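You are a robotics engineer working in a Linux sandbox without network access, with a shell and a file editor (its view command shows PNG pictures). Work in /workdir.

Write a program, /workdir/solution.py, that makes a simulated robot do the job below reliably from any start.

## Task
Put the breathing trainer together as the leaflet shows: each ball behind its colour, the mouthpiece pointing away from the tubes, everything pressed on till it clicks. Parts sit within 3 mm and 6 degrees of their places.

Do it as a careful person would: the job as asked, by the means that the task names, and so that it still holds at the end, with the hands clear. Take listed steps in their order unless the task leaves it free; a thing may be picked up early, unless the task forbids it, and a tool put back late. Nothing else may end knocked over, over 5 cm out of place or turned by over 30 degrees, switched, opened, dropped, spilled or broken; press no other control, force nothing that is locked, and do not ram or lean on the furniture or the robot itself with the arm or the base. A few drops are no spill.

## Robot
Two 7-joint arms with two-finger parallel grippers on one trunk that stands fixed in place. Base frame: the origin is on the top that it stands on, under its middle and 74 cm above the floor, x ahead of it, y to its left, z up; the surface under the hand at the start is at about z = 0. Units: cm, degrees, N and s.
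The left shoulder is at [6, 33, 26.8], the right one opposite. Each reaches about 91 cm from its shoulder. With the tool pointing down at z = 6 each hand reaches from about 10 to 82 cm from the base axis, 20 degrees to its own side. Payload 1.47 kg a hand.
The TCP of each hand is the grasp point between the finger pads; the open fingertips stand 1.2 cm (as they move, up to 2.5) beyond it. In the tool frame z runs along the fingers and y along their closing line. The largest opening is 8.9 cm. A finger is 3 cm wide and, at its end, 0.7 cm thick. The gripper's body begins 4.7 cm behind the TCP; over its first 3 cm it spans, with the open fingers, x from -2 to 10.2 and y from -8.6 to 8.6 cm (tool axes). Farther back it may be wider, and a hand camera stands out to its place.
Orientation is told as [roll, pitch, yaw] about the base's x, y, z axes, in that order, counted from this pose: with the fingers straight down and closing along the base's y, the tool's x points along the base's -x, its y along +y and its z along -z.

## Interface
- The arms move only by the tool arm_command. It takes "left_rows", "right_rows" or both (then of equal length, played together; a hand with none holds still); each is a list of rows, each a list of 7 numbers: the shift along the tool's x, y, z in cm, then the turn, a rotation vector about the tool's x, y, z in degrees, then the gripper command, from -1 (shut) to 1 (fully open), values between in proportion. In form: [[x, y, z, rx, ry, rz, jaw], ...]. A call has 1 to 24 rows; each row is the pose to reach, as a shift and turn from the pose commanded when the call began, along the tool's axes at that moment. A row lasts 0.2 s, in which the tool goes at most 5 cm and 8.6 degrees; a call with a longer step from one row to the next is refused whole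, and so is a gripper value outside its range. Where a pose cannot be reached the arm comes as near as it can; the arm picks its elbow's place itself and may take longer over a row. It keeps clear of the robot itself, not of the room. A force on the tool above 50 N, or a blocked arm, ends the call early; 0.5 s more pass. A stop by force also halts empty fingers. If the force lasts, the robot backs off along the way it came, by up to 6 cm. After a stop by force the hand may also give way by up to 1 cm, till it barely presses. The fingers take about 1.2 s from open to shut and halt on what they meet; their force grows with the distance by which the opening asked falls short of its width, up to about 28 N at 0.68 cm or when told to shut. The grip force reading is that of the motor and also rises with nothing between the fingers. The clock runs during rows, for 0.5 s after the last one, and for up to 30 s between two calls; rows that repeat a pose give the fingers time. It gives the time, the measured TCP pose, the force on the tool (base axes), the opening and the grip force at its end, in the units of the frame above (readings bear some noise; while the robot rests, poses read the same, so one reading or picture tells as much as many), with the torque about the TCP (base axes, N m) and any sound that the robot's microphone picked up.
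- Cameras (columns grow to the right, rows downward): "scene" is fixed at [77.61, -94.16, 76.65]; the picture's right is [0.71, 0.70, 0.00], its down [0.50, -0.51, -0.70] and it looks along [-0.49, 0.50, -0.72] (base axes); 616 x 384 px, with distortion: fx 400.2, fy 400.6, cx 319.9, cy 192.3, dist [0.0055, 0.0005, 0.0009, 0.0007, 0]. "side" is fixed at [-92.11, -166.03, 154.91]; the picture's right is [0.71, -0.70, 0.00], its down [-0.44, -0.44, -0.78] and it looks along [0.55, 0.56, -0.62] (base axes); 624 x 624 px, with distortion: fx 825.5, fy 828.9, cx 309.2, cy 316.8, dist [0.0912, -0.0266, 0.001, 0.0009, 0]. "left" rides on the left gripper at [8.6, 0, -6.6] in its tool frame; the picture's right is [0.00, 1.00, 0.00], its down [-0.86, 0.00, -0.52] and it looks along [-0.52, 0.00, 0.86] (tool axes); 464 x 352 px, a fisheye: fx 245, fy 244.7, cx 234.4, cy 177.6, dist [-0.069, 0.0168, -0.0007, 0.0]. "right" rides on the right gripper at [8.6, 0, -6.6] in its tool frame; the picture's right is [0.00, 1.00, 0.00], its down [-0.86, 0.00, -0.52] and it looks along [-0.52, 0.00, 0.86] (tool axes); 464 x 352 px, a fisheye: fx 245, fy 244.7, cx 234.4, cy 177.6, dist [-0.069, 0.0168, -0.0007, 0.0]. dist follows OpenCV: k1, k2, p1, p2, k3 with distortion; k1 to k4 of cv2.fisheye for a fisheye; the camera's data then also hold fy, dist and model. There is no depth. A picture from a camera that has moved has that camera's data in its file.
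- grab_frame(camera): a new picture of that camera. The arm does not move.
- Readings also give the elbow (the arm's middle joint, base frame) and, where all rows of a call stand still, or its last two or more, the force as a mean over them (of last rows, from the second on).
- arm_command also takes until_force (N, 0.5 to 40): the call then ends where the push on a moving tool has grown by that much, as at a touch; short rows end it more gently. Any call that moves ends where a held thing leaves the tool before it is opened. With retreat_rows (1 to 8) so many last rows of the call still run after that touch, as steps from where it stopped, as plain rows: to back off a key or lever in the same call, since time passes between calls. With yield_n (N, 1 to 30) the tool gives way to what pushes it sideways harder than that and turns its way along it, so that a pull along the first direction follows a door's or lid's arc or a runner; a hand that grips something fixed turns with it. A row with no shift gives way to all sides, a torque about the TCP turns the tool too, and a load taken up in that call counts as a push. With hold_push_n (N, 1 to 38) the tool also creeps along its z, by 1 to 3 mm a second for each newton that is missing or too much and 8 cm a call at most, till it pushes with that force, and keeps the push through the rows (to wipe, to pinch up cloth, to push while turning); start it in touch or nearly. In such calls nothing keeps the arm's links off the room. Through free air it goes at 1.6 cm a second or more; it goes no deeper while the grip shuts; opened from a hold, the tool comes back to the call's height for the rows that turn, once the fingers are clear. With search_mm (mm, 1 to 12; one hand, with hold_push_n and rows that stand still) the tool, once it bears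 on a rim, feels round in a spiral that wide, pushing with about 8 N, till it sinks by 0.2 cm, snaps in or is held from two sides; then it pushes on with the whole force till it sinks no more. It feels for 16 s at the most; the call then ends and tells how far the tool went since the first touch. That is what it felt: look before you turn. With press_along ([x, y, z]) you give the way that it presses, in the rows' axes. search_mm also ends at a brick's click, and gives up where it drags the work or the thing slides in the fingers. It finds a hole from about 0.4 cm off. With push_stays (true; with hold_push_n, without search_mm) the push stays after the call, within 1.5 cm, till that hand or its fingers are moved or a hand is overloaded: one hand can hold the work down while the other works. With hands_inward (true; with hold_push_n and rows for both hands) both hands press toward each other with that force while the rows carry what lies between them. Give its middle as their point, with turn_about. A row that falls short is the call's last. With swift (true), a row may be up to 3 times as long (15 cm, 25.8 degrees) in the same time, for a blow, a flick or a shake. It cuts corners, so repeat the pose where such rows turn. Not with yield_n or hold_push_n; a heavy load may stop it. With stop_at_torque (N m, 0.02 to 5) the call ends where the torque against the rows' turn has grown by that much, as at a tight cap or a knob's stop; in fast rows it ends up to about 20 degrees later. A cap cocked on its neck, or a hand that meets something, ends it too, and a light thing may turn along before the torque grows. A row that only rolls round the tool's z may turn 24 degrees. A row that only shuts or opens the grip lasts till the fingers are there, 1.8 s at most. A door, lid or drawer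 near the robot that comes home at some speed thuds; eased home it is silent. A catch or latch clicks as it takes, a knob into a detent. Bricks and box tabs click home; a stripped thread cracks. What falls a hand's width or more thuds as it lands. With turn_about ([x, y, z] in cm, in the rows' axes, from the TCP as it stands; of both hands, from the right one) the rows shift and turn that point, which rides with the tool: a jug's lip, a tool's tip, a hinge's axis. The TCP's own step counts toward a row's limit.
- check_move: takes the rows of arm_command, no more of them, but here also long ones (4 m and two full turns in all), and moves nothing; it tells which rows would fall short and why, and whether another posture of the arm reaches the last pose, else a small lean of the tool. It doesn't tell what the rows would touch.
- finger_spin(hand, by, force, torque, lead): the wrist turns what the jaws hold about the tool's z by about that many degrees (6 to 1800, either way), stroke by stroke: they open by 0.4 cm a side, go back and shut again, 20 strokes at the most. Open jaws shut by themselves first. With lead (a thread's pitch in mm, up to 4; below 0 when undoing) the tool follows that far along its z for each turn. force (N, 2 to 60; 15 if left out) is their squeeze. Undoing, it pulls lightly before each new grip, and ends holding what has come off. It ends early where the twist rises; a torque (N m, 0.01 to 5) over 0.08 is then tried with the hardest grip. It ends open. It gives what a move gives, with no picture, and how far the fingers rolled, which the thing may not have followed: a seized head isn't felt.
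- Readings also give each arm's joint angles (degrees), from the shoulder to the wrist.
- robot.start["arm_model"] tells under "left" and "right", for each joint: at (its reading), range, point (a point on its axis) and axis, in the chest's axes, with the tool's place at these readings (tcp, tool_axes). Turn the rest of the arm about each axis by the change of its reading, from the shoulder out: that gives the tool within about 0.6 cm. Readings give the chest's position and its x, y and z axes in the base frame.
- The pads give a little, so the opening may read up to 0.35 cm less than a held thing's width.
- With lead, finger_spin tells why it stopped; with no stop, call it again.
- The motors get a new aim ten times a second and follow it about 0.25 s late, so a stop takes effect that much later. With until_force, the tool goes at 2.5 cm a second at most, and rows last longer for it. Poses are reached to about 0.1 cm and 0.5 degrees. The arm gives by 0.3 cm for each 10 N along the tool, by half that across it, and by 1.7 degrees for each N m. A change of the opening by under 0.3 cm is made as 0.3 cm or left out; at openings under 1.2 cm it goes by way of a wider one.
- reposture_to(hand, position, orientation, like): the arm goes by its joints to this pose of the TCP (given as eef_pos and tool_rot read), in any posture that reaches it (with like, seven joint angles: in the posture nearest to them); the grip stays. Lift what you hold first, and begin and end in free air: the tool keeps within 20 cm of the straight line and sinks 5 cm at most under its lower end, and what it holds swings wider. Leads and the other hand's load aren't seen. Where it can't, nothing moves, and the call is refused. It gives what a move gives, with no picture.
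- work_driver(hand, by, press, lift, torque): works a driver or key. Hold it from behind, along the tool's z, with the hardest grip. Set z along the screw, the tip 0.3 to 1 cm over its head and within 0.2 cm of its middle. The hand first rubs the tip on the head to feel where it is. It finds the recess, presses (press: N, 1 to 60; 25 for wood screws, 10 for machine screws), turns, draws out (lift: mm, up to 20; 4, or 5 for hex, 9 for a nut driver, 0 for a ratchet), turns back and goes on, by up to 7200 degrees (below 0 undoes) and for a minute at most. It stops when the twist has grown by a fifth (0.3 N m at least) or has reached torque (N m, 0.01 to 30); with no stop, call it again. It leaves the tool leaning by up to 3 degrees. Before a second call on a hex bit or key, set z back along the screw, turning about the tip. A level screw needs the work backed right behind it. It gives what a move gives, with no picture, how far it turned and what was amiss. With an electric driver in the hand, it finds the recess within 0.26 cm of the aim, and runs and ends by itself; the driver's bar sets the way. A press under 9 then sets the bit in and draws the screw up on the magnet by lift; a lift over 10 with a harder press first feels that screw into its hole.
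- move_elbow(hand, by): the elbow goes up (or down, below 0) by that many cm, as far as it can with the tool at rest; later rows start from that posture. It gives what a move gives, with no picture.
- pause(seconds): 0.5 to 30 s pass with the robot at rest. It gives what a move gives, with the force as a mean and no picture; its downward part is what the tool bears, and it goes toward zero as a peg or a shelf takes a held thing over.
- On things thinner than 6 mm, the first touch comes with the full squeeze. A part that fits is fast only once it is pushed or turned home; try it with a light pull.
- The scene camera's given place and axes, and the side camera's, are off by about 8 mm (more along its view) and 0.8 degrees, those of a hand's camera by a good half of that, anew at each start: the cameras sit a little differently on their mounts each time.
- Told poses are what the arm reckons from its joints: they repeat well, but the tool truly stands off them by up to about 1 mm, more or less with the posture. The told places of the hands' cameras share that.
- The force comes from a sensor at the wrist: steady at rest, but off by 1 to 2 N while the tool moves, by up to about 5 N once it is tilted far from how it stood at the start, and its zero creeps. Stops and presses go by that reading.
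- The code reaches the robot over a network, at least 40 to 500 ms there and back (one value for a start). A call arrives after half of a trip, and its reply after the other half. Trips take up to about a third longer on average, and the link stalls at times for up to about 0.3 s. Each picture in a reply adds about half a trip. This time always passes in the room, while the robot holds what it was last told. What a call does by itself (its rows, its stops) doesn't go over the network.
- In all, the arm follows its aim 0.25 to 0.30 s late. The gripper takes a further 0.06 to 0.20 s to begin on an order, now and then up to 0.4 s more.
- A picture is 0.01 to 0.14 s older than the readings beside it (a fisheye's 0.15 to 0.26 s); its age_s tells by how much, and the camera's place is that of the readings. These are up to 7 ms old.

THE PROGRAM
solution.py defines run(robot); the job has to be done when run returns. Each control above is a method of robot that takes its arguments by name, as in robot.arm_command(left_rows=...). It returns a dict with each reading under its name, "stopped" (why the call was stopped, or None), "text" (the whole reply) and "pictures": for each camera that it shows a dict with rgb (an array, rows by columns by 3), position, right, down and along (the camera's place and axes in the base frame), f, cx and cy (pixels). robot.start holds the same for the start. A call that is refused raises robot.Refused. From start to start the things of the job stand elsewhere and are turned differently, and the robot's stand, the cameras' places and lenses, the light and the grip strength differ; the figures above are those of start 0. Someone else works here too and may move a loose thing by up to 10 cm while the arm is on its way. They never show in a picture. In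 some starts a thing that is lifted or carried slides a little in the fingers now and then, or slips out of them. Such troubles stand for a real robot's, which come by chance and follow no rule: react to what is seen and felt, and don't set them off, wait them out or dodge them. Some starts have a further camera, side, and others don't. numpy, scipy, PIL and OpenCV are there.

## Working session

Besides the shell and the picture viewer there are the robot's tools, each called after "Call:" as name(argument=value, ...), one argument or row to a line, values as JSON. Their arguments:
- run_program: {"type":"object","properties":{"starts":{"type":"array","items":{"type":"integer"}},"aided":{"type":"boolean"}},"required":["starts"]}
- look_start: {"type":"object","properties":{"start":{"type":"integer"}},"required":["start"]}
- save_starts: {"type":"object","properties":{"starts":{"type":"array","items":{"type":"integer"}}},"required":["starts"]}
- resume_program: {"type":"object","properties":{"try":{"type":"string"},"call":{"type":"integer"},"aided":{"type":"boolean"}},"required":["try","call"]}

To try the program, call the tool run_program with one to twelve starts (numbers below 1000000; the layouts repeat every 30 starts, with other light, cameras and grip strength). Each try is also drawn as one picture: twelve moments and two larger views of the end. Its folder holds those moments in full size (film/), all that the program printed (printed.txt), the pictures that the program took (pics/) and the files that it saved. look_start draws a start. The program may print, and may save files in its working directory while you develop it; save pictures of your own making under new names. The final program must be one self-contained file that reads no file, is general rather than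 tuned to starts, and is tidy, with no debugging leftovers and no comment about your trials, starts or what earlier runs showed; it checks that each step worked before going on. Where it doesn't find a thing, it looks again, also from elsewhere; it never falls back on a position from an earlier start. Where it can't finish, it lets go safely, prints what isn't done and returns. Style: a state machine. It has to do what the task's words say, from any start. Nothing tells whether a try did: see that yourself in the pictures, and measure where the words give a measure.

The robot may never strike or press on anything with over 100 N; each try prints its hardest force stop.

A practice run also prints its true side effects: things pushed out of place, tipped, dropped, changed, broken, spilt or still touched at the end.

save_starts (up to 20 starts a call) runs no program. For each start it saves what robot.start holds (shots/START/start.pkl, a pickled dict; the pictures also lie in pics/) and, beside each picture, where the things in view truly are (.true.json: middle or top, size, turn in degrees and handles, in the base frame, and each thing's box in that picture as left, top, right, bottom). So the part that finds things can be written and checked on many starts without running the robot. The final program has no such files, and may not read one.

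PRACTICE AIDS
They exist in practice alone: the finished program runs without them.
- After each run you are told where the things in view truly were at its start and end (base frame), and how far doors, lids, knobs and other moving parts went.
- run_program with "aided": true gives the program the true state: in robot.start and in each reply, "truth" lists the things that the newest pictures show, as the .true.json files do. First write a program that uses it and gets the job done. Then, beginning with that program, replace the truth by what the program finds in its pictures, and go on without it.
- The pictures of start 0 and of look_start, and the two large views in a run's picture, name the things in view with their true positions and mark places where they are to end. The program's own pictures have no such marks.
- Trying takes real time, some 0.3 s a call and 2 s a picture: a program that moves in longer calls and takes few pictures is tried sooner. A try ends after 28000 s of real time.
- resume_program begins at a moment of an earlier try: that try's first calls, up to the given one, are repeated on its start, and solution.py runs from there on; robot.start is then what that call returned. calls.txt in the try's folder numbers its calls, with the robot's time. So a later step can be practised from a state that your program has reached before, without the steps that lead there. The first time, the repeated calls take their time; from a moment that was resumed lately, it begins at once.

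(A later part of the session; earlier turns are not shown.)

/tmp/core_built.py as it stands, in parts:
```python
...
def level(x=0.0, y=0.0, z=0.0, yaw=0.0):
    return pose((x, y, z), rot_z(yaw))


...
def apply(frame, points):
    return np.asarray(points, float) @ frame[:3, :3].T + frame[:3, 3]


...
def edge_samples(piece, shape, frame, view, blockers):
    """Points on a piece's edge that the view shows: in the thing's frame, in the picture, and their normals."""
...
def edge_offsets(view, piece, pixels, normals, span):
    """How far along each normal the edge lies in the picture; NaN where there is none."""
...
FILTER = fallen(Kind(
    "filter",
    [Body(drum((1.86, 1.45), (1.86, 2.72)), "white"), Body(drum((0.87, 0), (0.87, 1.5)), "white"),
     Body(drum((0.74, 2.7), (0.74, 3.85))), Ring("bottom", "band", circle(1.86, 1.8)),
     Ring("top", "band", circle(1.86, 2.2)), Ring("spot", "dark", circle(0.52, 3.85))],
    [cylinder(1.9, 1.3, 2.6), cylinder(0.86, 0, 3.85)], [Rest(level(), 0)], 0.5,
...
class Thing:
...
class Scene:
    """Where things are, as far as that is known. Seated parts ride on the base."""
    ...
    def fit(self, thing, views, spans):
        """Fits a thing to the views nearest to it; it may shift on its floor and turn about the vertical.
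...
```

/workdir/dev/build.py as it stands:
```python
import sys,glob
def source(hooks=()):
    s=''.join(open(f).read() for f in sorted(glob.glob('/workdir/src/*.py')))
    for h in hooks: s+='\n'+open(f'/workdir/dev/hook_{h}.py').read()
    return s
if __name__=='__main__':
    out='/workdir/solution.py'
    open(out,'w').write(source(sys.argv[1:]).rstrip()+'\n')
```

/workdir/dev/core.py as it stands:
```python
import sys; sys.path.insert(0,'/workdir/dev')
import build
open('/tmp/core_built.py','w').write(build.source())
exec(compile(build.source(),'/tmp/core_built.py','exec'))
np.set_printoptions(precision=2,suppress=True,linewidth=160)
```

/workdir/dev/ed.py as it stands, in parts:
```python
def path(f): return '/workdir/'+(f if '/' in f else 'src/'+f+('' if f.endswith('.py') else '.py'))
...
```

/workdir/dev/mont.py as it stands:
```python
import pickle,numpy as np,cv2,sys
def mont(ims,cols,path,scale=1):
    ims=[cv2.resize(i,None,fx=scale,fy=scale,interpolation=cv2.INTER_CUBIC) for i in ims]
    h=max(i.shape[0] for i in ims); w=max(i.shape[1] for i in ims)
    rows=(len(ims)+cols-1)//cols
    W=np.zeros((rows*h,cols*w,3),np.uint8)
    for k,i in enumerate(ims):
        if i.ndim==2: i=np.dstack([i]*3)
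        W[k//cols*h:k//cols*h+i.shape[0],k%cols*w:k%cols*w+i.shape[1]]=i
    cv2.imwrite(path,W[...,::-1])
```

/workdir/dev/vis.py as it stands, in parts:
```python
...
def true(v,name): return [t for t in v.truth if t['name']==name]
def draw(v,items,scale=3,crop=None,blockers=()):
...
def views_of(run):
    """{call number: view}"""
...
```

View /workdir/runs/034_start125/film.png

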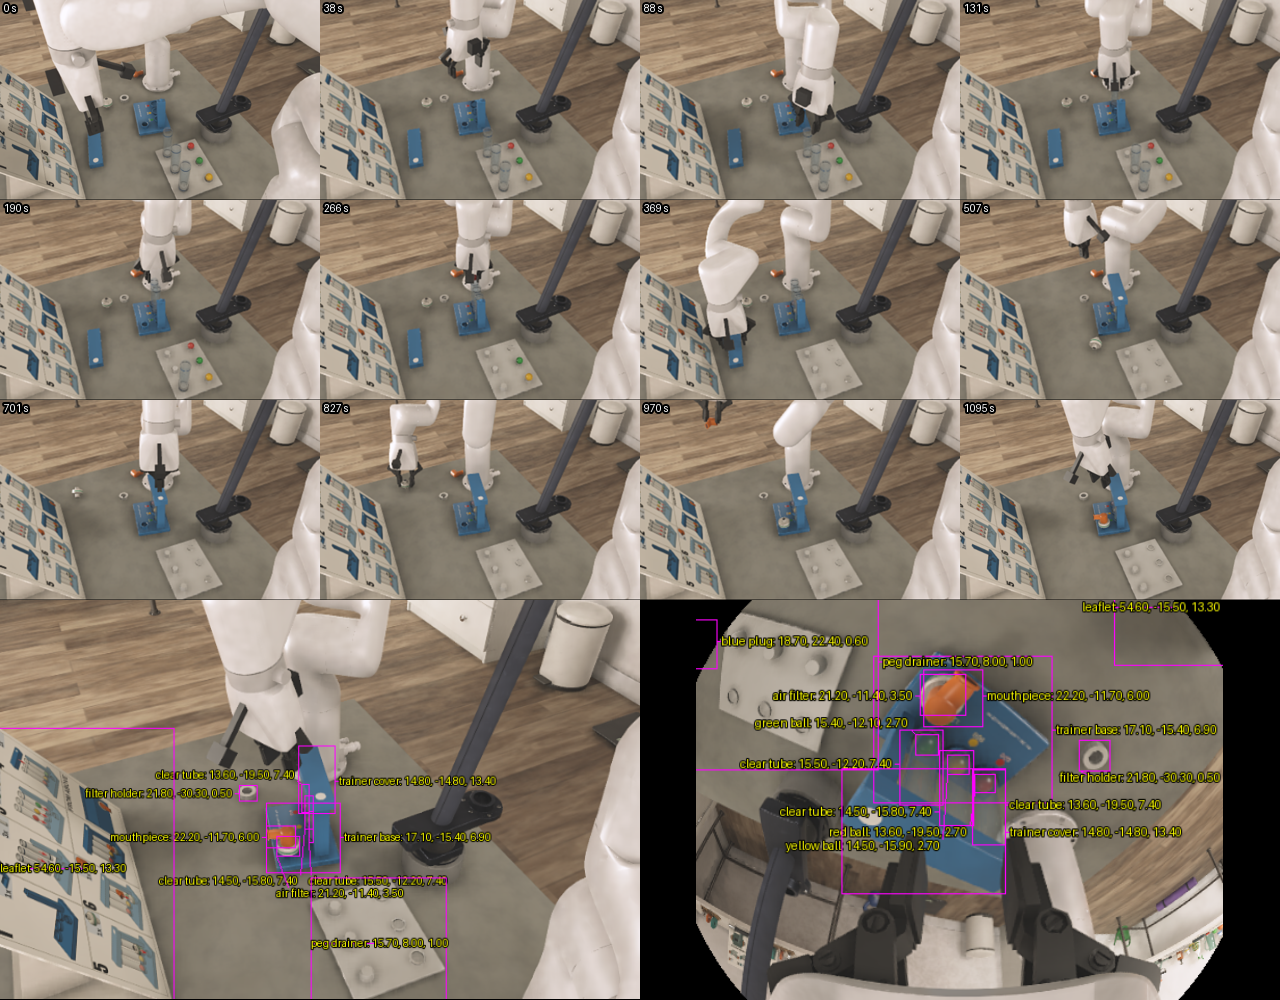

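```bash
cd /workdir && for s in 125 185; do grep -B7 -A1 "slipped" runs/034_start$s/log.txt | cut -c1-200; echo ======; done
```

```text
CHOOSE call 227 t None cpu 35
   plan ('cover', True, 'lean 0>0 cost 1.1', '[38.34 -10.92 0.00]', '[14.66 -14.75 12.50]')
PICK call 227 t None cpu 36
   track cover True 1.00/141 at [38.37 -10.90 0.90]
   track cover True 1.00/168 1.00/309 1.00/309 at [38.39 -10.87 0.90]
   closed 4.0 27.2 [-0.4, 0.1, 0.3]
   hold0 1.00/158 1.00 bias [-0.08 0.01 -0.06 -0.04 0.19 0.40] at [38.53 -10.80 0.91]
   !! Trouble the part slipped out of the fingers | call 240 tool [38.36 -10.88 16.03] gap 1.51 stopped in row 8 (right hand): the held thing left the tool; the commanded pose is now the measured one 
RECOVER call 240 t 377.3 cpu 36
--
CHOOSE call 289 t 445.0 cpu 40
   plan ('filter', True, 'lean 22>22 cost 2.6', '[28.90 -28.09 0.00]', '[21.08 -11.36 1.55]')
PICK call 289 t 445.0 cpu 42
   track filter True 0.56/95 at [28.94 -28.09 1.92]
   track filter True 0.98/146 0.89/242 0.88/242 at [28.96 -28.06 1.92]
   closed 3.75 27.6 [-0.5, 0.3, 0.6]
   hold0 0.86/155 0.82 bias [-0.18 -0.00 -0.05 -0.30 -0.99 0.12] at [29.12 -28.00 1.88]
   !! Trouble the part slipped out of the fingers | call 302 tool [29.44 -27.77 19.26] gap 0.43 stopped in row 8 (right hand): the held thing left the tool; the commanded pose is now the measured one 
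RECOVER call 302 t 467.2 cpu 42
--
PICK call 383 t None cpu 77
   track filter True 0.91/62 at [26.64 -5.93 1.86]
   track filter True 0.76/107 0.94/178 0.95/177 at [26.67 -5.82 2.51]
   closed 3.81 27.4 [-0.4, 0.4, 2.9]
   hold0 0.87/118 0.80 bias [-0.25 -0.00 0.19 0.48 -0.01 -0.31] at [26.78 -5.81 2.57]
CARRY call 397 t 639.9 cpu 78
   hold same 0.73 at [26.72 -5.89 17.95] n 399
   !! Trouble the part slipped out of the fingers | call 400 tool [29.83 -6.36 38.99] gap 0.49 stopped (right hand): the held thing left the tool; the commanded pose is now the measured one [-0.3, 0.2
RECOVER call 400 t 646.1 cpu 78
======
CHOOSE call 219 t None cpu 35
   plan ('cover', True, 'lean 0>0 cost 1.1', '[38.48 -11.06 0.00]', '[14.54 -15.09 12.50]')
PICK call 219 t None cpu 35
   track cover True 1.00/142 at [38.42 -11.07 0.90]
   track cover True 1.00/171 0.97/314 0.99/313 at [38.38 -11.14 0.90]
   closed 3.99 27.5 [0.5, 0.4, 0.5]
   hold0 1.00/165 1.00 bias [0.18 -0.03 -0.16 -0.17 0.35 0.41] at [38.32 -11.24 0.85]
   !! Trouble the part slipped out of the fingers | call 232 tool [38.38 -11.16 15.58] gap 1.75 stopped in row 8 (right hand): the held thing left the tool; the commanded pose is now the measured one 
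RECOVER call 232 t 416.5 cpu 35
--
PICK call 255 t None cpu 46
   track cover True 1.00/133 at [41.33 -11.64 0.90]
   track cover True 0.93/137 0.96/271 0.96/270 at [41.32 -11.59 0.90]
   closed 3.99 27.2 [0.7, 0.6, 0.5]
   hold0 0.98/97 0.99 bias [0.11 -0.05 -0.24 0.28 0.10 -0.07] at [41.28 -11.56 0.81]
CARRY call 268 t 488.8 cpu 46
   hold same 0.97 at [41.30 -11.51 16.80] n 270
   !! Trouble the part slipped out of the fingers | call 271 tool [35.84 -22.29 19.07] gap 1.23 stopped (right hand): the held thing left the tool; the commanded pose is now the measured one [1.0, 0.3
RECOVER call 271 t 492.7 cpu 46
======
```

```bash
cd /workdir && cp -r src src_v34 && python3 dev/build.py log topple
```

```text
(no output)
```

Call:
run_program(
  starts=[32,37,46,49],
  aided=true,
)

```text
start 32: the program ran to its end; ended at 1509 s after 879 calls; force stops 0; side effects: none; picture: runs/035_start32/film.png
truly, at the start (base frame, cm): trainer base middle [16.8, -8.2, 6.9], turned 12.0 degrees; red ball middle [21.9, 7.5, 1.7], turned -149.0 degrees; yellow ball middle [15.7, 17.8, 1.7], turned -149.0 degrees; green ball middle [18.8, 12.6, 1.7], turned -149.0 degrees; clear tube middle [22.6, 21.9, 6.4], turned -149.0 degrees; clear tube middle [25.7, 16.7, 6.4], turned -149.0 degrees; clear tube middle [28.8, 11.6, 6.4], turned -149.0 degrees; trainer cover middle [28.4, -25.0, 0.9], turned 89.0 degrees; air filter middle [2.2, -15.9, 1.9], turned 179.0 degrees; mouthpiece middle [16.4, -20.8, 1.2], turned 8.0 degrees; leaflet middle [49.9, -15.1, 13.3], turned -91.0 degrees; blue lead middle [33.5, 34.7, 0.2]; filter holder middle [22.0, -19.0, 0.5], turned -90.0 degrees; red lead middle [33.4, 43.7, 0.2]; peg drainer middle [22.3, 14.7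, 1.0], turned -59.0 degrees; blue plug middle [18.7, 32.4, 0.6], turned -90.0 degrees
truly, at the end (base frame, cm): trainer base middle [24.4, -10.0, 6.9], turned 7.0 degrees; red ball middle [19.3, -8.3, 2.7], turned -53.0 degrees; yellow ball middle [23.1, -7.9, 2.7], turned -94.0 degrees; green ball middle [26.8, -7.2, 2.7], turned 32.0 degrees; clear tube middle [23.0, -7.8, 7.4], turned -128.0 degrees; clear tube middle [19.2, -8.3, 7.4], turned -128.0 degrees; clear tube middle [26.8, -7.3, 7.4], turned 159.0 degrees; trainer cover middle [24.1, -7.6, 13.4], turned 8.0 degrees; air filter middle [29.6, -12.4, 3.5], turned -18.0 degrees; mouthpiece middle [29.7, -13.4, 6.0], turned 7.0 degrees; filter holder middle [22.0, -19.0, 0.5], turned -90.0 degrees; leaflet middle [49.9, -15.1, 13.3], turned -91.0 degrees; peg drainer middle [22.2, 14.7, 1.0], turned -59.0 degrees
study_base: the base is not where it was
pick: the part slipped out of the fingers
pick: the tube is not where it was
pick: the part slipped out of the fingers
pick: the part slipped out of the fingers
pick: the part slipped out of the fingers
square_up: the mouthpiece is not in its seat
The trainer is together.

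start 37: the program ran to its end; ended at 1692 s after 905 calls; force stops 0; side effects: none; picture: runs/035_start37/film.png
truly, at the start (base frame, cm): trainer base middle [30.0, -4.5, 6.9], turned 179.0 degrees; red ball middle [23.0, 6.0, 1.7], turned 180.0 degrees; yellow ball middle [23.0, 18.0, 1.7], turned 180.0 degrees; green ball middle [23.0, 12.0, 1.7], turned 180.0 degrees; clear tube middle [31.0, 18.0, 6.4], turned 180.0 degrees; clear tube middle [31.0, 12.0, 6.4], turned 180.0 degrees; clear tube middle [31.0, 6.0, 6.4], turned 180.0 degrees; trainer cover middle [38.2, -24.1, 0.9], turned -104.0 degrees; air filter middle [11.5, -7.5, 1.9], turned -80.0 degrees; mouthpiece middle [21.4, -16.3, 1.2], turned 101.0 degrees; leaflet middle [59.3, -19.5, 13.3], turned -92.0 degrees; filter holder middle [27.0, -24.0, 0.5], turned -90.0 degrees; peg drainer middle [27.0, 12.0, 1.0], turned -90.0 degrees; blue plug middle [23.7, 27.4, 0.6], turned -90.0 degrees; blue lead middle [38.5, 29.7, 0.2]; blue plug middle [23.7, 32.0, 0.6], turned -90.0 degrees
truly, at the end (base frame, cm): trainer base middle [36.1, -8.9, 6.9], turned 0.0 degrees; red ball middle [31.2, -6.4, 2.7], turned 95.0 degrees; yellow ball middle [34.9, -6.4, 2.7], turned 123.0 degrees; green ball middle [38.7, -6.4, 2.7], turned -125.0 degrees; clear tube middle [31.2, -6.5, 7.4], turned -90.0 degrees; clear tube middle [35.0, -6.5, 7.4], turned -41.0 degrees; clear tube middle [38.8, -6.5, 7.4], turned 165.0 degrees; trainer cover middle [36.1, -6.5, 13.4], turned 0.0 degrees; air filter middle [40.9, -11.9, 3.5], turned -161.0 degrees; mouthpiece middle [40.9, -12.9, 6.0], turned 1.0 degrees; leaflet middle [59.3, -19.5, 13.3], turned -92.0 degrees; filter holder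 middle [27.0, -24.0, 0.5], turned -90.0 degrees; peg drainer middle [27.0, 12.0, 1.0], turned -90.0 degrees
pick: the part slipped out of the fingers
square_up: the tube is not in its seat
feel: the tube did not find its seat
pick: the tube is not where it was
pick: the part slipped out of the fingers
pick: the part slipped out of the fingers
pick: the part slipped out of the fingers
The trainer is together.

start 46: the program ran to its end; ended at 1353 s after 782 calls; force stops 0; side effects: none; picture: runs/035_start46/film.png
truly, at the start (base frame, cm): trainer base middle [30.1, -48.5, 6.9], turned 8.0 degrees; red ball middle [19.4, -30.2, 1.7], turned 157.0 degrees; yellow ball middle [24.2, -19.2, 1.7], turned 157.0 degrees; green ball middle [20.5, -23.1, 1.7], turned -39.0 degrees; clear tube middle [31.5, -22.4, 6.4], turned 157.0 degrees; clear tube middle [29.1, -27.9, 6.4], turned 157.0 degrees; clear tube middle [26.8, -33.4, 6.4], turned 157.0 degrees; trainer cover middle [46.1, -69.0, 0.9], turned 172.0 degrees; air filter middle [12.1, -52.4, 1.9], turned -27.0 degrees; mouthpiece middle [20.2, -75.9, 1.6], turned -68.0 degrees; red lead middle [38.4, -1.3, 0.2]; filter holder middle [27.0, -64.0, 0.5], turned -90.0 degrees; blue lead middle [38.5, -10.3, 0.2]; lead chart middle [59.1, 16.0, 8.9], turned -90.0 degrees; red plug middle [23.7, -3.6, 0.6], turned -90.0 degrees; red plug middle [23.7, 1.0, 0.6], turned -90.0 degrees
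truly, at the end (base frame, cm): trainer base middle [12.3, -62.8, 6.9], turned 1.0 degrees; red ball middle [7.3, -60.6, 2.7], turned 103.0 degrees; yellow ball middle [11.2, -60.5, 2.7], turned -10.0 degrees; green ball middle [15.0, -60.4, 2.7], turned -53.0 degrees; clear tube middle [11.1, -60.5, 7.4], turned 151.0 degrees; clear tube middle [7.3, -60.5, 7.4], turned 40.0 degrees; clear tube middle [14.9, -60.4, 7.4], turned 133.0 degrees; trainer cover middle [12.2, -60.4, 13.4], turned 1.0 degrees; air filter middle [5.9, -50.2, 1.9], turned 178.0 degrees; mouthpiece middle [20.2, -75.9, 1.6], turned -68.0 degrees; pad board middle [30.5, 16.0, 1.4], turned -90.0 degrees; red plug middle [23.7, 1.0, 0.6], turned -90.0 degrees; red plug middle [23.7, -3.6, 0.6], turned -90.0 degrees; blue plug middle [23.7, -8.0, 0.6], turned -90.0 degrees; blue plug middle [23.7, -12.6, 0.6], turned -90.0 degrees; muscle stimulator middle [36.0, 40.5, 3.7], turned -90.0 degrees
pick: the part slipped out of the fingers
choose: the tube is not where it was
pick: the tube is not where it was
pick: the part slipped out of the fingers
pick: the tube is not where it was
align: the base or the yellow ball has shifted
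pick: the part slipped out of the fingers
pick: the part slipped out of the fingers
verify: the filter is not where it was
verify: the filter is not where it was
find: the filter is nowhere to be seen
verify: the filter is not where it was
verify: the filter is not where it was
find: the filter is nowhere to be seen
Not done: filter, mouthpiece

start 49: the program ran to its end; ended at 1386 s after 834 calls; force stops 0; side effects: none; picture: runs/035_start49/film.png
truly, at the start (base frame, cm): trainer base middle [23.5, -39.9, 6.9], turned -149.0 degrees; red ball middle [17.5, -23.7, 1.7], turned -163.0 degrees; yellow ball middle [13.8, -12.1, 1.7], turned -162.0 degrees; green ball middle [24.0, -24.4, 1.7], turned -74.0 degrees; clear tube middle [21.4, -9.7, 6.4], turned -162.0 degrees; clear tube middle [23.3, -15.4, 6.4], turned -162.0 degrees; clear tube middle [25.1, -21.1, 6.4], turned -162.0 degrees; trainer cover middle [38.4, -48.9, 0.9], turned 105.0 degrees; air filter middle [37.5, -36.9, 1.9], turned 158.0 degrees; mouthpiece middle [18.6, -55.1, 1.2], turned 56.0 degrees; blue lead middle [38.5, -0.3, 0.2]; leaflet middle [58.8, -38.5, 13.3], turned -86.0 degrees; red lead middle [38.4, 8.7, 0.2]; filter holder middle [27.0, -54.0, 0.5], turned -90.0 degrees; blue plug middle [23.7, -2.6, 0.6], turned -90.0 degrees; blue plug middle [23.7, 2.0, 0.6], turned -90.0 degrees
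truly, at the end (base frame, cm): trainer base middle [8.6, -63.0, 6.9], turned 151.0 degrees; red ball middle [11.6, -67.4, 2.7], turned 133.0 degrees; yellow ball middle [8.3, -65.6, 2.7], turned -46.0 degrees; green ball middle [5.0, -63.7, 2.7], turned 20.0 degrees; clear tube middle [8.3, -65.6, 7.4], turned 165.0 degrees; clear tube middle [11.7, -67.5, 7.4], turned 165.0 degrees; clear tube middle [5.0, -63.8, 7.4], turned 2.0 degrees; trainer cover middle [7.4, -65.1, 13.4], turned 150.0 degrees; air filter middle [5.8, -58.0, 3.5], turned 65.0 degrees; mouthpiece middle [6.3, -57.1, 6.0], turned 151.0 degrees; filter holder middle [27.0, -54.0, 0.5], turned -90.0 degrees
pick: the part slipped out of the fingers
pick: the part slipped out of the fingers
pick: the part slipped out of the fingers
pick: the part slipped out of the fingers
pick: the part slipped out of the fingers
All steps are made, but these do not look right: tube behind the yellow dot, tube behind the green dot
```

```bash
cd /workdir && python3 dev/sum.py 035 1500; grep -n "PULLED\|REFASTEN\|POP" runs/035*/log.txt; sed -n '/DROP filter/,$p' runs/035_start46/log.txt | cut -c1-220 | head -90
```

```text
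035_start32 !!base is not where it was@36 F F | tub DROP | tub t0.10 P-0.01* | tub t0.08 P-0.03* F | tub !!tube is not where it was@154 F V | tub> | tub> | tub t0.08 P0.06* | red SLID | yel | gre | cov DROP F V | cov> | cov> | cov t0.16 P0.07* F | fil DROP F V | fil> SLID | fil t0.17 P0.07* V | mou> DROP F V | mou> | mou> | mou> | mou> | mou> | mou> | mou t0.76 SLID t0.48 SLID P0.77 !!mouthpiece is not in its seat@828 | mou t0.57 P0.03* END
035_start37 F | tub DROP | tub t0.69 t0.66 t0.64 t0.61 t0.65 t0.08 P0.13 !!tube is not in its seat@135 t0.62 t0.66 t0.62 t0.62 t0.63 t0.63 t0.60 t0.57 t0.58 t0.57 t0.55 t0.53 t0.51 t0.47 !!tube did not find its seat@253 SLID t0.12 P0.02* | tub !!tube is not where it was@274 F V | tub> | tub t0.08 P0.02* F | tub t0.06 P-0.02* | red | yel | gre | cov DROP F | cov t0.12 P0.13 P0.02* F | fil DROP F V | fil> | fil> | fil t0.13 V | mou> DROP F V | bas> | bas> | mou> | mou> | mou> SLID | mou t0.59 SLID P0.03* END
035_start46 F | tub DROP | tub t0.68 t0.11 P0.00* | tub t0.11 P-0.00* F V !!tube is not where it was@142 F | tub !!tube is not where it was@152 F V | tub> F V | bas> | tub> | tub !!tube is not where it was@252 F | tub t0.62 t0.04 P-0.07* | red | yel SLID !!base or the yellow ball has shifted@352 SLID | gre | cov DROP F | cov t0.15 P0.16 P0.01* | fil DROP F V !!filter is not where it was@505 F V !!filter is not where it was@526 F !!filter is nowhere to be seen@632 F V !!filter is not where it was@654 F V !!filter is not where it was@675 F !!filter is nowhere to be seen@781
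035_start49 F | bas> V | bas> | tub DROP | tub t0.10 P-0.00* | tub t0.59 t0.07 P-0.01* F V | tub> | tub> | tub t0.48 t0.64 t0.06 P-0.06* | red SLID | yel | gre | cov DROP F V | cov> | cov> | cov t0.13 P0.03* | fil DROP F V | fil> | fil> | fil t0.14 P0.05* V | mou> DROP F V | mou> | mou> F V | mou> | mou> | mou t0.51 SLID P0.06* END
runs/035_start32/log.txt:138:   PULLED 7 False 1.5901890982896596
runs/035_start37/log.txt:188:   PULLED 7 False 1.560000000000013
runs/035_start46/log.txt:171:   PULLED 7 False 1.540097414874106
runs/035_start49/log.txt:144:   PULLED 7 False 1.3900000000000112
   DROP filter 7 [12.02 -52.34 2.08]
   !! Trouble the part slipped out of the fingers | call 477 tool [12.60 -51.94 10.15] gap 0.0 None [0.3, -0.2, 0.4]
RECOVER call 477 t 824.1 cpu 102
CHOOSE call 478 t 825.9 cpu 102
CHECK call 478 t 825.9 cpu 102
   track base True 0.99/158 1.00/158 err [-0.10 0.12 -0.05] dyaw -0.5
   inseat filter False 0.07/80 [0.14 0.15 0.16 0.34 0.02 0.00] err [11.26 -15.30 1.73] tilt 0.3/180
   track base True 0.99/150 0.99/150 err [-0.12 0.12 -0.05] dyaw -0.5
   inseat filter False 0.15/78 [0.13 0.14 0.29 0.16 -0.14 0.00] err [11.23 -15.30 1.86] tilt 0.2/180
CHOOSE call 484 t None cpu 102
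FIND call 484 t None cpu 102
   spot filter 2 views [0.99 0.99 0.47 0.47 0.40]  []
   spot filter 2 views [1.00 0.96 0.58 0.57 0.35]  ['err [-0.01 0.10 0.03] tilt 178.6/180']
CHOOSE call 496 t None cpu 105
VERIFY call 496 t None cpu 105
   spot filter 3 views [0.45 0.44 0.30 0.29 0.20]  []
   study filter False 3 views [0.47 0.47 0.47 0.47 0.47]  err [-0.01 0.10 0.03] tilt 178.6/180
   !! Trouble the filter is not where it was | call 505 tool [8.46 -51.04 22.87] gap 0.0 None None
RECOVER call 505 t None cpu 111
CHOOSE call 505 t None cpu 111
FIND call 505 t None cpu 111
   spot filter 2 views [1.00 1.00 0.46 0.46 0.35]  []
   spot filter 2 views [0.99 0.99 0.58 0.56 0.38]  ['err [-0.04 0.10 0.03] tilt 177.9/180']
CHOOSE call 517 t None cpu 113
VERIFY call 517 t None cpu 113
   spot filter 3 views [0.46 0.45 0.31 0.30 0.28]  []
   study filter False 3 views [0.47 0.47 0.47 0.47 0.47]  err [-0.04 0.10 0.03] tilt 177.9/180
   !! Trouble the filter is not where it was | call 526 tool [8.45 -51.06 22.84] gap 0.0 None None
RECOVER call 526 t None cpu 119
CHOOSE call 526 t None cpu 119
FIND call 526 t None cpu 119
   spot filter 2 views [0.98 0.98 0.46 0.46 0.39]  []
   spot filter 2 views [0.96 0.96 0.58 0.56 0.41]  []
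   spot filter 6 views [0.86 0.85 0.81 0.77 0.44]  []
   spot filter 1 views [0.99 0.99 0.92 0.91 0.59]  []
   spot filter 1 views [0.99 0.98 0.43 0.35 0.28]  []
   spot filter 1 views [0.93 0.49 0.43 0.32 0.23]  []
   spot filter 1 views [0.51 0.32 0.24 0.23 0.20]  []
   spot filter 1 views [0.99 0.99 0.19 0.18 0.16]  []
   spot filter 1 views [1.00 0.98 0.96 0.37 0.20]  []
   spot filter 1 views [0.24 0.23 0.23 0.22 0.22]  []
   spot filter 1 views [0.73 0.21 0.20 0.19 0.19]  []
   spot filter 1 views [0.11 0.10 0.09 0.08 0.07]  []
   spot filter 1 views [0.99 0.23 0.23 0.21 0.20]  []
   spot filter 1 views [0.18 0.15 0.14 0.12 0.12]  []
   spot filter 1 views [0.13 0.13 0.11 0.10 0.08]  []
   spot filter 1 views [0.99 0.15 0.13 0.12 0.12]  []
   spot filter 1 views [0.11 0.11 0.10 0.10 0.10]  []
   spot filter 1 views [0.17 0.16 0.14 0.10 0.10]  []
   spot filter 1 views [0.31 0.23 0.17 0.16 0.16]  []
   spot filter 1 views [0.32 0.24 0.17 0.13 0.12]  []
   spot filter 1 views [0.19 0.17 0.16 0.15 0.14]  []
   spot filter 1 views [0.28 0.17 0.16 0.15 0.15]  []
   spot filter 1 views [0.14 0.13 0.11 0.11 0.10]  []
   spot filter 1 views [0.19 0.17 0.16 0.14 0.14]  []
   spot filter 1 views [0.17 0.16 0.13 0.13 0.13]  []
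   !! Trouble the filter is nowhere to be seen | call 632 tool [8.09 17.28 28.38] gap 0.0 None None
RECOVER call 632 t None cpu 139
CHOOSE call 632 t None cpu 139
FIND call 632 t None cpu 139
   spot filter 2 views [0.99 0.98 0.47 0.44 0.31]  []
   spot filter 2 views [0.97 0.96 0.57 0.57 0.41]  ['err [-0.02 0.10 0.03] tilt 177.7/180']
CHOOSE call 645 t None cpu 141
VERIFY call 645 t None cpu 141
   spot filter 3 views [0.48 0.46 0.31 0.30 0.27]  []
   study filter False 3 views [0.48 0.48 0.48 0.47 0.47]  err [-0.02 0.10 0.03] tilt 177.7/180
   !! Trouble the filter is not where it was | call 654 tool [8.51 -51.05 22.84] gap 0.0 None None
RECOVER call 654 t None cpu 147
CHOOSE call 654 t None cpu 147
FIND call 654 t None cpu 147
   spot filter 2 views [0.99 0.99 0.47 0.47 0.40]  []
   spot filter 2 views [0.97 0.96 0.56 0.55 0.33]  ['err [-0.03 0.10 0.03] tilt 176.9/180']
CHOOSE call 666 t None cpu 150
VERIFY call 666 t None cpu 150
   spot filter 3 views [0.48 0.47 0.31 0.30 0.26]  []
   study filter False 3 views [0.49 0.48 0.48 0.48 0.48]  err [-0.03 0.10 0.03] tilt 176.9/180
   !! Trouble the filter is not where it was | call 675 tool [8.47 -51.08 22.86] gap 0.0 None None
RECOVER call 675 t None cpu 156
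CHOOSE call 675 t None cpu 156
FIND call 675 t None cpu 156
   spot filter 2 views [0.99 0.99 0.46 0.45 0.34]  []
   spot filter 2 views [0.97 0.97 0.58 0.57 0.50]  []
   spot filter 6 views [0.83 0.82 0.82 0.78 0.44]  []
   spot filter 1 views [0.99 0.99 0.91 0.89 0.55]  []
   spot filter 1 views [0.98 0.98 0.44 0.29 0.25]  []
   spot filter 1 views [0.92 0.52 0.36 0.31 0.30]  []
   spot filter 1 views [0.50 0.33 0.27 0.22 0.21]  []
   spot filter 1 views [0.99 0.99 0.17 0.14 0.14]  []
   spot filter 1 views [1.00 0.98 0.98 0.37 0.31]  []
   spot filter 1 views [0.26 0.24 0.20 0.20 0.19]  []
```

View /workdir/runs/035_start46/film.png

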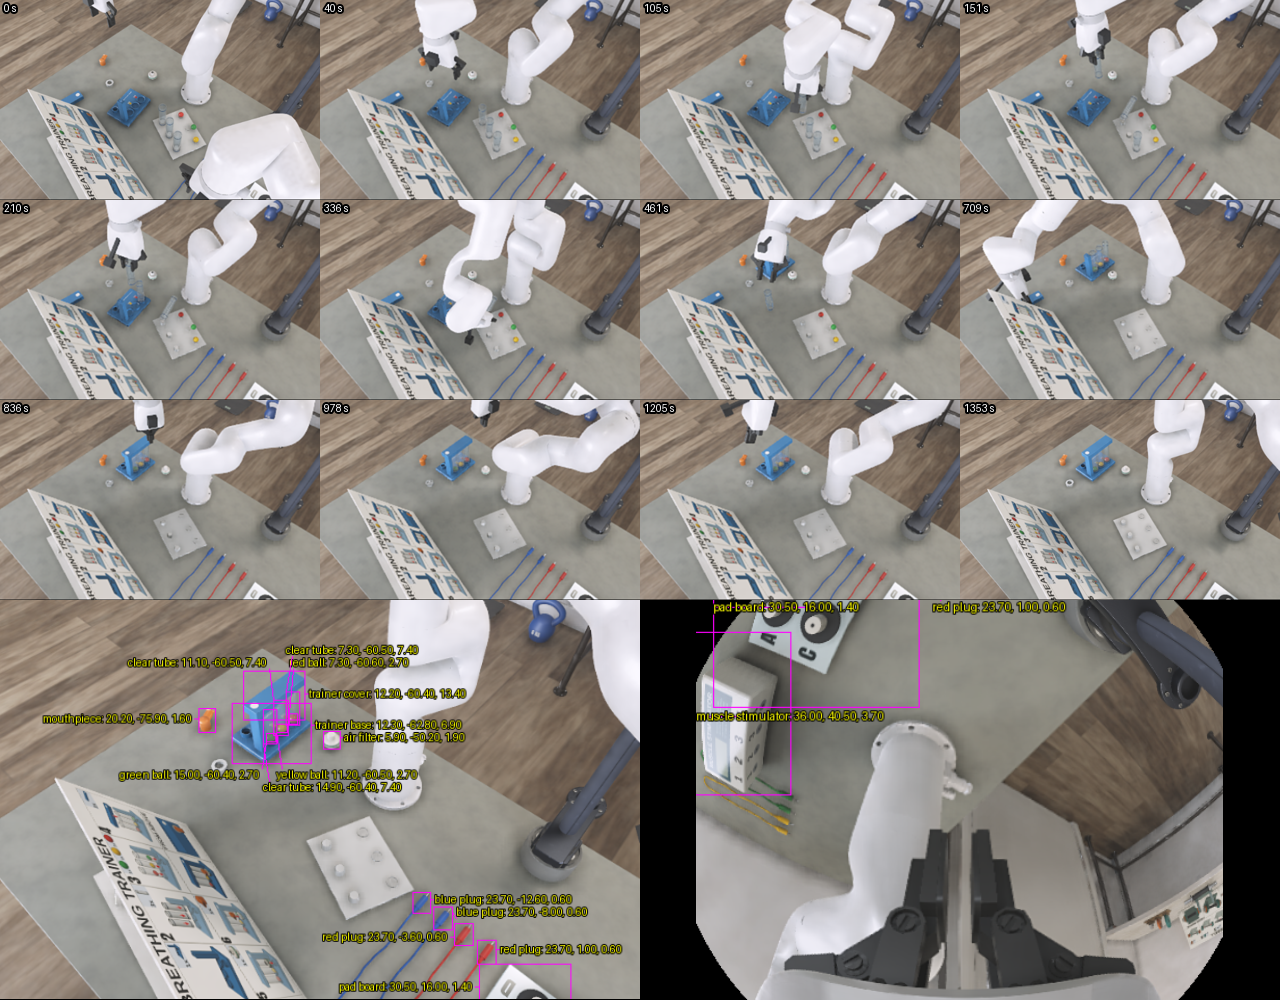

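```bash
cd /workdir/dev && cat vis.py replay.py; cat t_study.py
```

```text
from core import *
import pickle,glob
from mont import mont
def load(run,calib=True):
    L=pickle.load(open(f'/workdir/runs/{run}/log.pkl','rb'))
    for e in L:
        if 'tool' not in e: e['tool']=pose(e['p'],e['R'])
    lens=Lens.__new__(Lens); lens.mount=CAMERA.copy(); lens.offset=np.eye(4)
    V=[View(e['pic'],lens,e['gap']) for e in L]
    for v,e in zip(V,L): v.tag=e['tag']; v.truth=e['truth']; v.gap=e['gap']
    px=np.vstack([v.picture['rgb'][v.usable>0][::20] for v in V])+1.
    c=px/px.mean(1,keepdims=True); lens.cast=np.median(c,0)
    for k in range(3): lens.cast=np.median(c[norm(c-lens.cast,axis=1)<.06],0)
    return V,lens
def true(v,name): return [t for t in v.truth if t['name']==name]
def draw(v,items,scale=3,crop=None,blockers=()):
    im=(v.picture['rgb']/v.lens.cast).clip(0,255).astype(np.uint8); im=cv2.resize(im,None,fx=scale,fy=scale,interpolation=cv2.INTER_CUBIC); P=[]
    for shape,F in items:
        for piece in shape:
            if not piece.channel: continue
            pts,px,n=edge_samples(piece,shape,F,v,list(blockers))
            if not len(px): continue
            o=edge_offsets(v,piece,px,n,3); P.append(px)
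            for u,d in zip(px,o): cv2.circle(im,tuple(((u+.5)*scale-.5).round().astype(int)),1,(0,255,0) if abs(d)<1 else (255,0,255) if d==d else (255,0,0),-1)
    if crop and P:
        P=np.vstack(P); c=((P.min(0)+P.max(0))/2*scale).astype(int); x=np.clip(c[0]-crop//2,0,im.shape[1]-crop); y=np.clip(c[1]-crop//2,0,im.shape[0]-crop); im=im[y:y+crop,x:x+crop]
    return im
def yaw(F): return bearing(F[:3,0])
FLAT=(1,1,0,0,0,10)
from scipy.spatial import cKDTree
def outline(piece,F,v):
    a,b,o=piece.edges(apply(inv(F),v.camera[:3,3]))
    if not len(a): return None
    n=np.maximum(2,(norm(b-a,axis=1)/.15).astype(int)); i=np.repeat(np.arange(len(a)),n); t=np.concatenate([(np.arange(k)+.5)/k for k in n])
    P=a[i]+(b-a)[i]*t[:,None]; h,ah,ou=v.pixels(apply(F,[P,P+.01*unit((b-a)[i]),P+.01*o[i]]))
    N=unit((ah-h)[:,::-1]*(1,-1)); N*=np.where(((ou-h)*N).sum(1)<0,-1,1)[:,None]
    return h,N
def tune(fn,p,free,groups,iters=4,spans=(6,4,3,2),sig=.3,bias=False):
    if bias:
        f0=fn; free=list(free)+[len(p)]; p=list(p)+[0.]
        def fn(p):
            S=f0(p[:-1])
            for s in S: s.bias=p[-1]*isinstance(s,Body)
            return S
    """groups: dicts with views,pose,freedom,calib,(pivot),(blockers)"""
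    p=np.array(p,float); p0=p.copy()
    for it in range(iters):
        S=fn(p); M=[]; span=spans[min(it,len(spans)-1)]
        for g in groups:
            m=[]
            for v in g['views']:
                for k,piece in enumerate(S):
                    if not piece.channel: continue
                    pts,px,n=edge_samples(piece,S,g['pose'],v,g.get('blockers',[]))
                    if len(px):
                        o=edge_offsets(v,piece,px,n,span); ok=o==o
                        if ok.any(): m.append((v,k,(px+n*o[:,None])[ok]))
            M.append(m)
        def moved(g,d):
            pv=g.get('pivot',pose(g['pose'][:3,3])); return pv@small_move(d[:6])@inv(pv)@g['pose']
        def res(S,g,m,d):
            lens=g['views'][0].lens; o=lens.offset; lens.offset=o@small_move(d[6:]); F=moved(g,d); r=[]
            for v,k,u in m:
                h,N=outline(S[k],F,v); j=cKDTree(h).query(u)[1]; r.append(((h[j]-u)*N[j]).sum(1)+getattr(S[k],'bias',0))
            lens.offset=o; return np.concatenate(r)
        z=np.zeros(12); nf=len(free); H=np.zeros((nf+12*len(groups),)*2); b=np.zeros(len(H)); R=[]
        SS=[fn(p+.02*np.eye(len(p))[k]*(20 if abs(p[k])>11.9 and k==5 else 1)) for k in free]; sc=np.array([(20 if abs(p[k])>11.9 and k==5 else 1) for k in free])
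        for gi,(g,m) in enumerate(zip(groups,M)):
            r=res(S,g,m,z); R.append(r); sp=np.r_[g['freedom'],np.ones(6)*.4*g.get('calib',0)]
            J=[(res(s,g,m,z)-r)/.02 for s in SS]+[(res(S,g,m,.02*np.eye(12)[k])-r)/.02 if sp[k] else 0*r for k in range(12)]
            J=np.array(J).T; w=1/(1+(4*r/span)**2); ix=np.r_[np.arange(nf),nf+12*gi+np.arange(12)]
            H[np.ix_(ix,ix)]+=J.T*w@J; b[ix]+=J.T*w@r; H[ix[nf:],ix[nf:]]+=1/np.maximum(sp,1e-3)**2
        H[np.arange(nf),np.arange(nf)]+=1/sig**2
        d=-np.linalg.solve(H,b); p[free]+=d[:nf]*sc
        for gi,g in enumerate(groups):
            x=d[nf+12*gi:nf+12*gi+12]; g['pose']=moved(g,x); l=g['views'][0].lens; l.offset=l.offset@small_move(x[6:])
        R=np.concatenate(R)
        if it==iters-1: print(it,len(R),'med|r| %.3f'%np.median(abs(R)),p)
    return p
def calls(run):
    f=open(f'/workdir/runs/{run}/calls.pkl','rb'); C=[]
    while True:
        try: C.append(pickle.load(f))
        except EOFError: return C
def views_of(run):
    """{call number: view}"""
    C=calls(run); lens=Lens(C[0]); txt=open(f'/workdir/runs/{run}/log.txt').read()
    m=re.search(r'lens \[(.*?)\] \[(.*?)\]',txt)
    if m: lens.offset=small_move(np.array(m[1].split(),float)); lens.cast=np.array(m[2].split(),float)
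    V={}; gap=8.9
    for n,c in enumerate(C[1:],1):
        if isinstance(c[2],str): continue
        gap=c[2].get('right_finger_gap',gap)
        if c[0]=='grab_frame':
            v=V[n]=View(c[2]['pictures']['right'],lens,gap); v.truth=c[2].get('truth'); v.gap=gap; v.n=n; v.run=run
    return V
from vis import *
from truthscene import true_thing
KN={'tube':'clear tube','cover':'trainer cover','filter':'air filter','base':'trainer base'}
def episodes(run):
    """(kind name, [pick views], [held views]) from a log"""
    V=views_of(run); txt=open(f'/workdir/runs/{run}/log.txt').read().split('\n'); out=[]; cur=None
    for i,l in enumerate(txt):
        m=re.match(r"   plan \('([a-z ]+)'",l)
        if m: name=m[1]
        m=re.match(r'PICK call (\d+)',l)
        if m: n0=int(m[1])
        if l.startswith('   hold0'):
            ns=[n for n in V if n>n0][:3]; cur=(name,[V[n] for n in ns[:2]],[V[ns[2]]]); out.append(cur)
        m=re.match(r'   hold .* n (\d+)$',l)
        if m: cur[2].append(V[int(m[1])])
    return out
def near_true(v,name):
    T=true(v,KN.get(name,name))
    return min(T,key=lambda t:norm(apply(inv(v.tool),t['centre'])-(0,0,4))) if T else None
def true_blockers(v,but):
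    out=[]
    for t in v.truth:
        th=t is not but and true_thing(t)
        if th and th.kind is not TRAY: out+=bodies_at(th.pose,th.kind.shape)
    return out
def common(run):
    E=np.array([m.split() for m in re.findall(r'track base True .* err \[(.*?)\]',open(f'/workdir/runs/{run}/log.txt').read())],float)
    return np.median(E,0)
from vis import *
import time,sys
KN={'tube':'clear tube','cover':'trainer cover','filter':'air filter'}
KINDS={k.name:k for k in [TUBE,COVER,FILTER,MOUTHPIECE,*BALLS.values()]}
rng=np.random.default_rng(0)
for d in sorted(glob.glob(f'/workdir/runs/{sys.argv[1]}*')):
    run=d.split('/')[-1]; L=open(d+'/log.txt').read().split('\n'); V=None
    for i,l in enumerate(L):
        m=re.match(r'VERIFY call (\d+)',l)
        if not m: continue
        k=re.match(r'   spot ([a-z ]+) (\d) views',L[i+1])
        if not k or 'ball' in k[1]: continue
        V=V or views_of(run); vs=[V[n] for n in sorted(V) if n>int(m[1])][:int(k[2])]; kind=KINDS[k[1]]
        T=[t for v in vs for t in v.truth if t['name']==KN.get(k[1],k[1])]
        if not T: continue
        t=min(T,key=lambda t:norm(vs[0].pixels(np.array(t['centre']))-(232,130)))
        sc=Scene(); th=Thing(kind,level(*(t['centre'][:2]+rng.normal(0,.4,2)),0,rng.uniform(0,360))@kind.rests[rng.integers(len(kind.rests))].pose); sc.loose.append(th)
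        t0=time.time(); r=sc.study(th,vs)
        print(run,m[1],k[1],r,'tilt %.0f/%d'%(between(th.pose[:3,2],UP),t['tilt']),th.centre-t['centre'],'%.1fs'%(time.time()-t0))
```

```bash
cd /workdir/dev && cat mont.py; cat > /tmp/a.py <<'E'
import sys; sys.path.insert(0,'/workdir/dev')
from vis import *
V=views_of('035_start46'); vs=[V[n] for n in sorted(V) if n>496][:3]
t=true(vs[0],'air filter')[0]; print(t)
sc=Scene(); th=Thing(FILTER,level(*t['centre'][:2])@FILTER.rests[3].pose); sc.loose.append(th)
f=sc.fit(th,vs,(12,8,4,2)); print(f.score,f.seen,apply(f.pose,(0,0,1.92)))
for v in vs:
    for k,piece in enumerate(FILTER.shape):
        if piece.channel:
            pts,px,n=edge_samples(piece,FILTER.shape,f.pose,v,[])
            if len(px): print(v.n,k,len(px),(abs(edge_offsets(v,piece,px,n,2))<1).mean().round(2),end=' | ')
    print()
ims=[draw(v,[(FILTER.shape,f.pose)],6,420) for v in vs]
cv2.imwrite('/tmp/o.png',np.hstack(ims)[...,::-1])
E
python3 /tmp/a.py
```

```text
import pickle,numpy as np,cv2,sys
def mont(ims,cols,path,scale=1):
    ims=[cv2.resize(i,None,fx=scale,fy=scale,interpolation=cv2.INTER_CUBIC) for i in ims]
    h=max(i.shape[0] for i in ims); w=max(i.shape[1] for i in ims)
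    rows=(len(ims)+cols-1)//cols
    W=np.zeros((rows*h,cols*w,3),np.uint8)
    for k,i in enumerate(ims):
        if i.ndim==2: i=np.dstack([i]*3)
        W[k//cols*h:k//cols*h+i.shape[0],k%cols*w:k%cols*w+i.shape[1]]=i
    cv2.imwrite(path,W[...,::-1])
{'name': 'air filter', 'centre': [5.9, -50.2, 1.9], 'size': [3.8, 3.8, 3.8], 'yaw': 178.0, 'tilt': 180, 'foot_top_z': [0.0, 3.9]}
0.45772792780044946 181 [  5.85 -50.12   1.93]
499 0 40 0.7 | 499 3 10 1.0 | 499 4 10 0.0 | 
502 0 40 0.75 | 502 3 10 0.8 | 502 4 10 0.0 | 
505 0 40 0.78 | 505 3 10 0.7 | 505 4 10 0.0 | 
```

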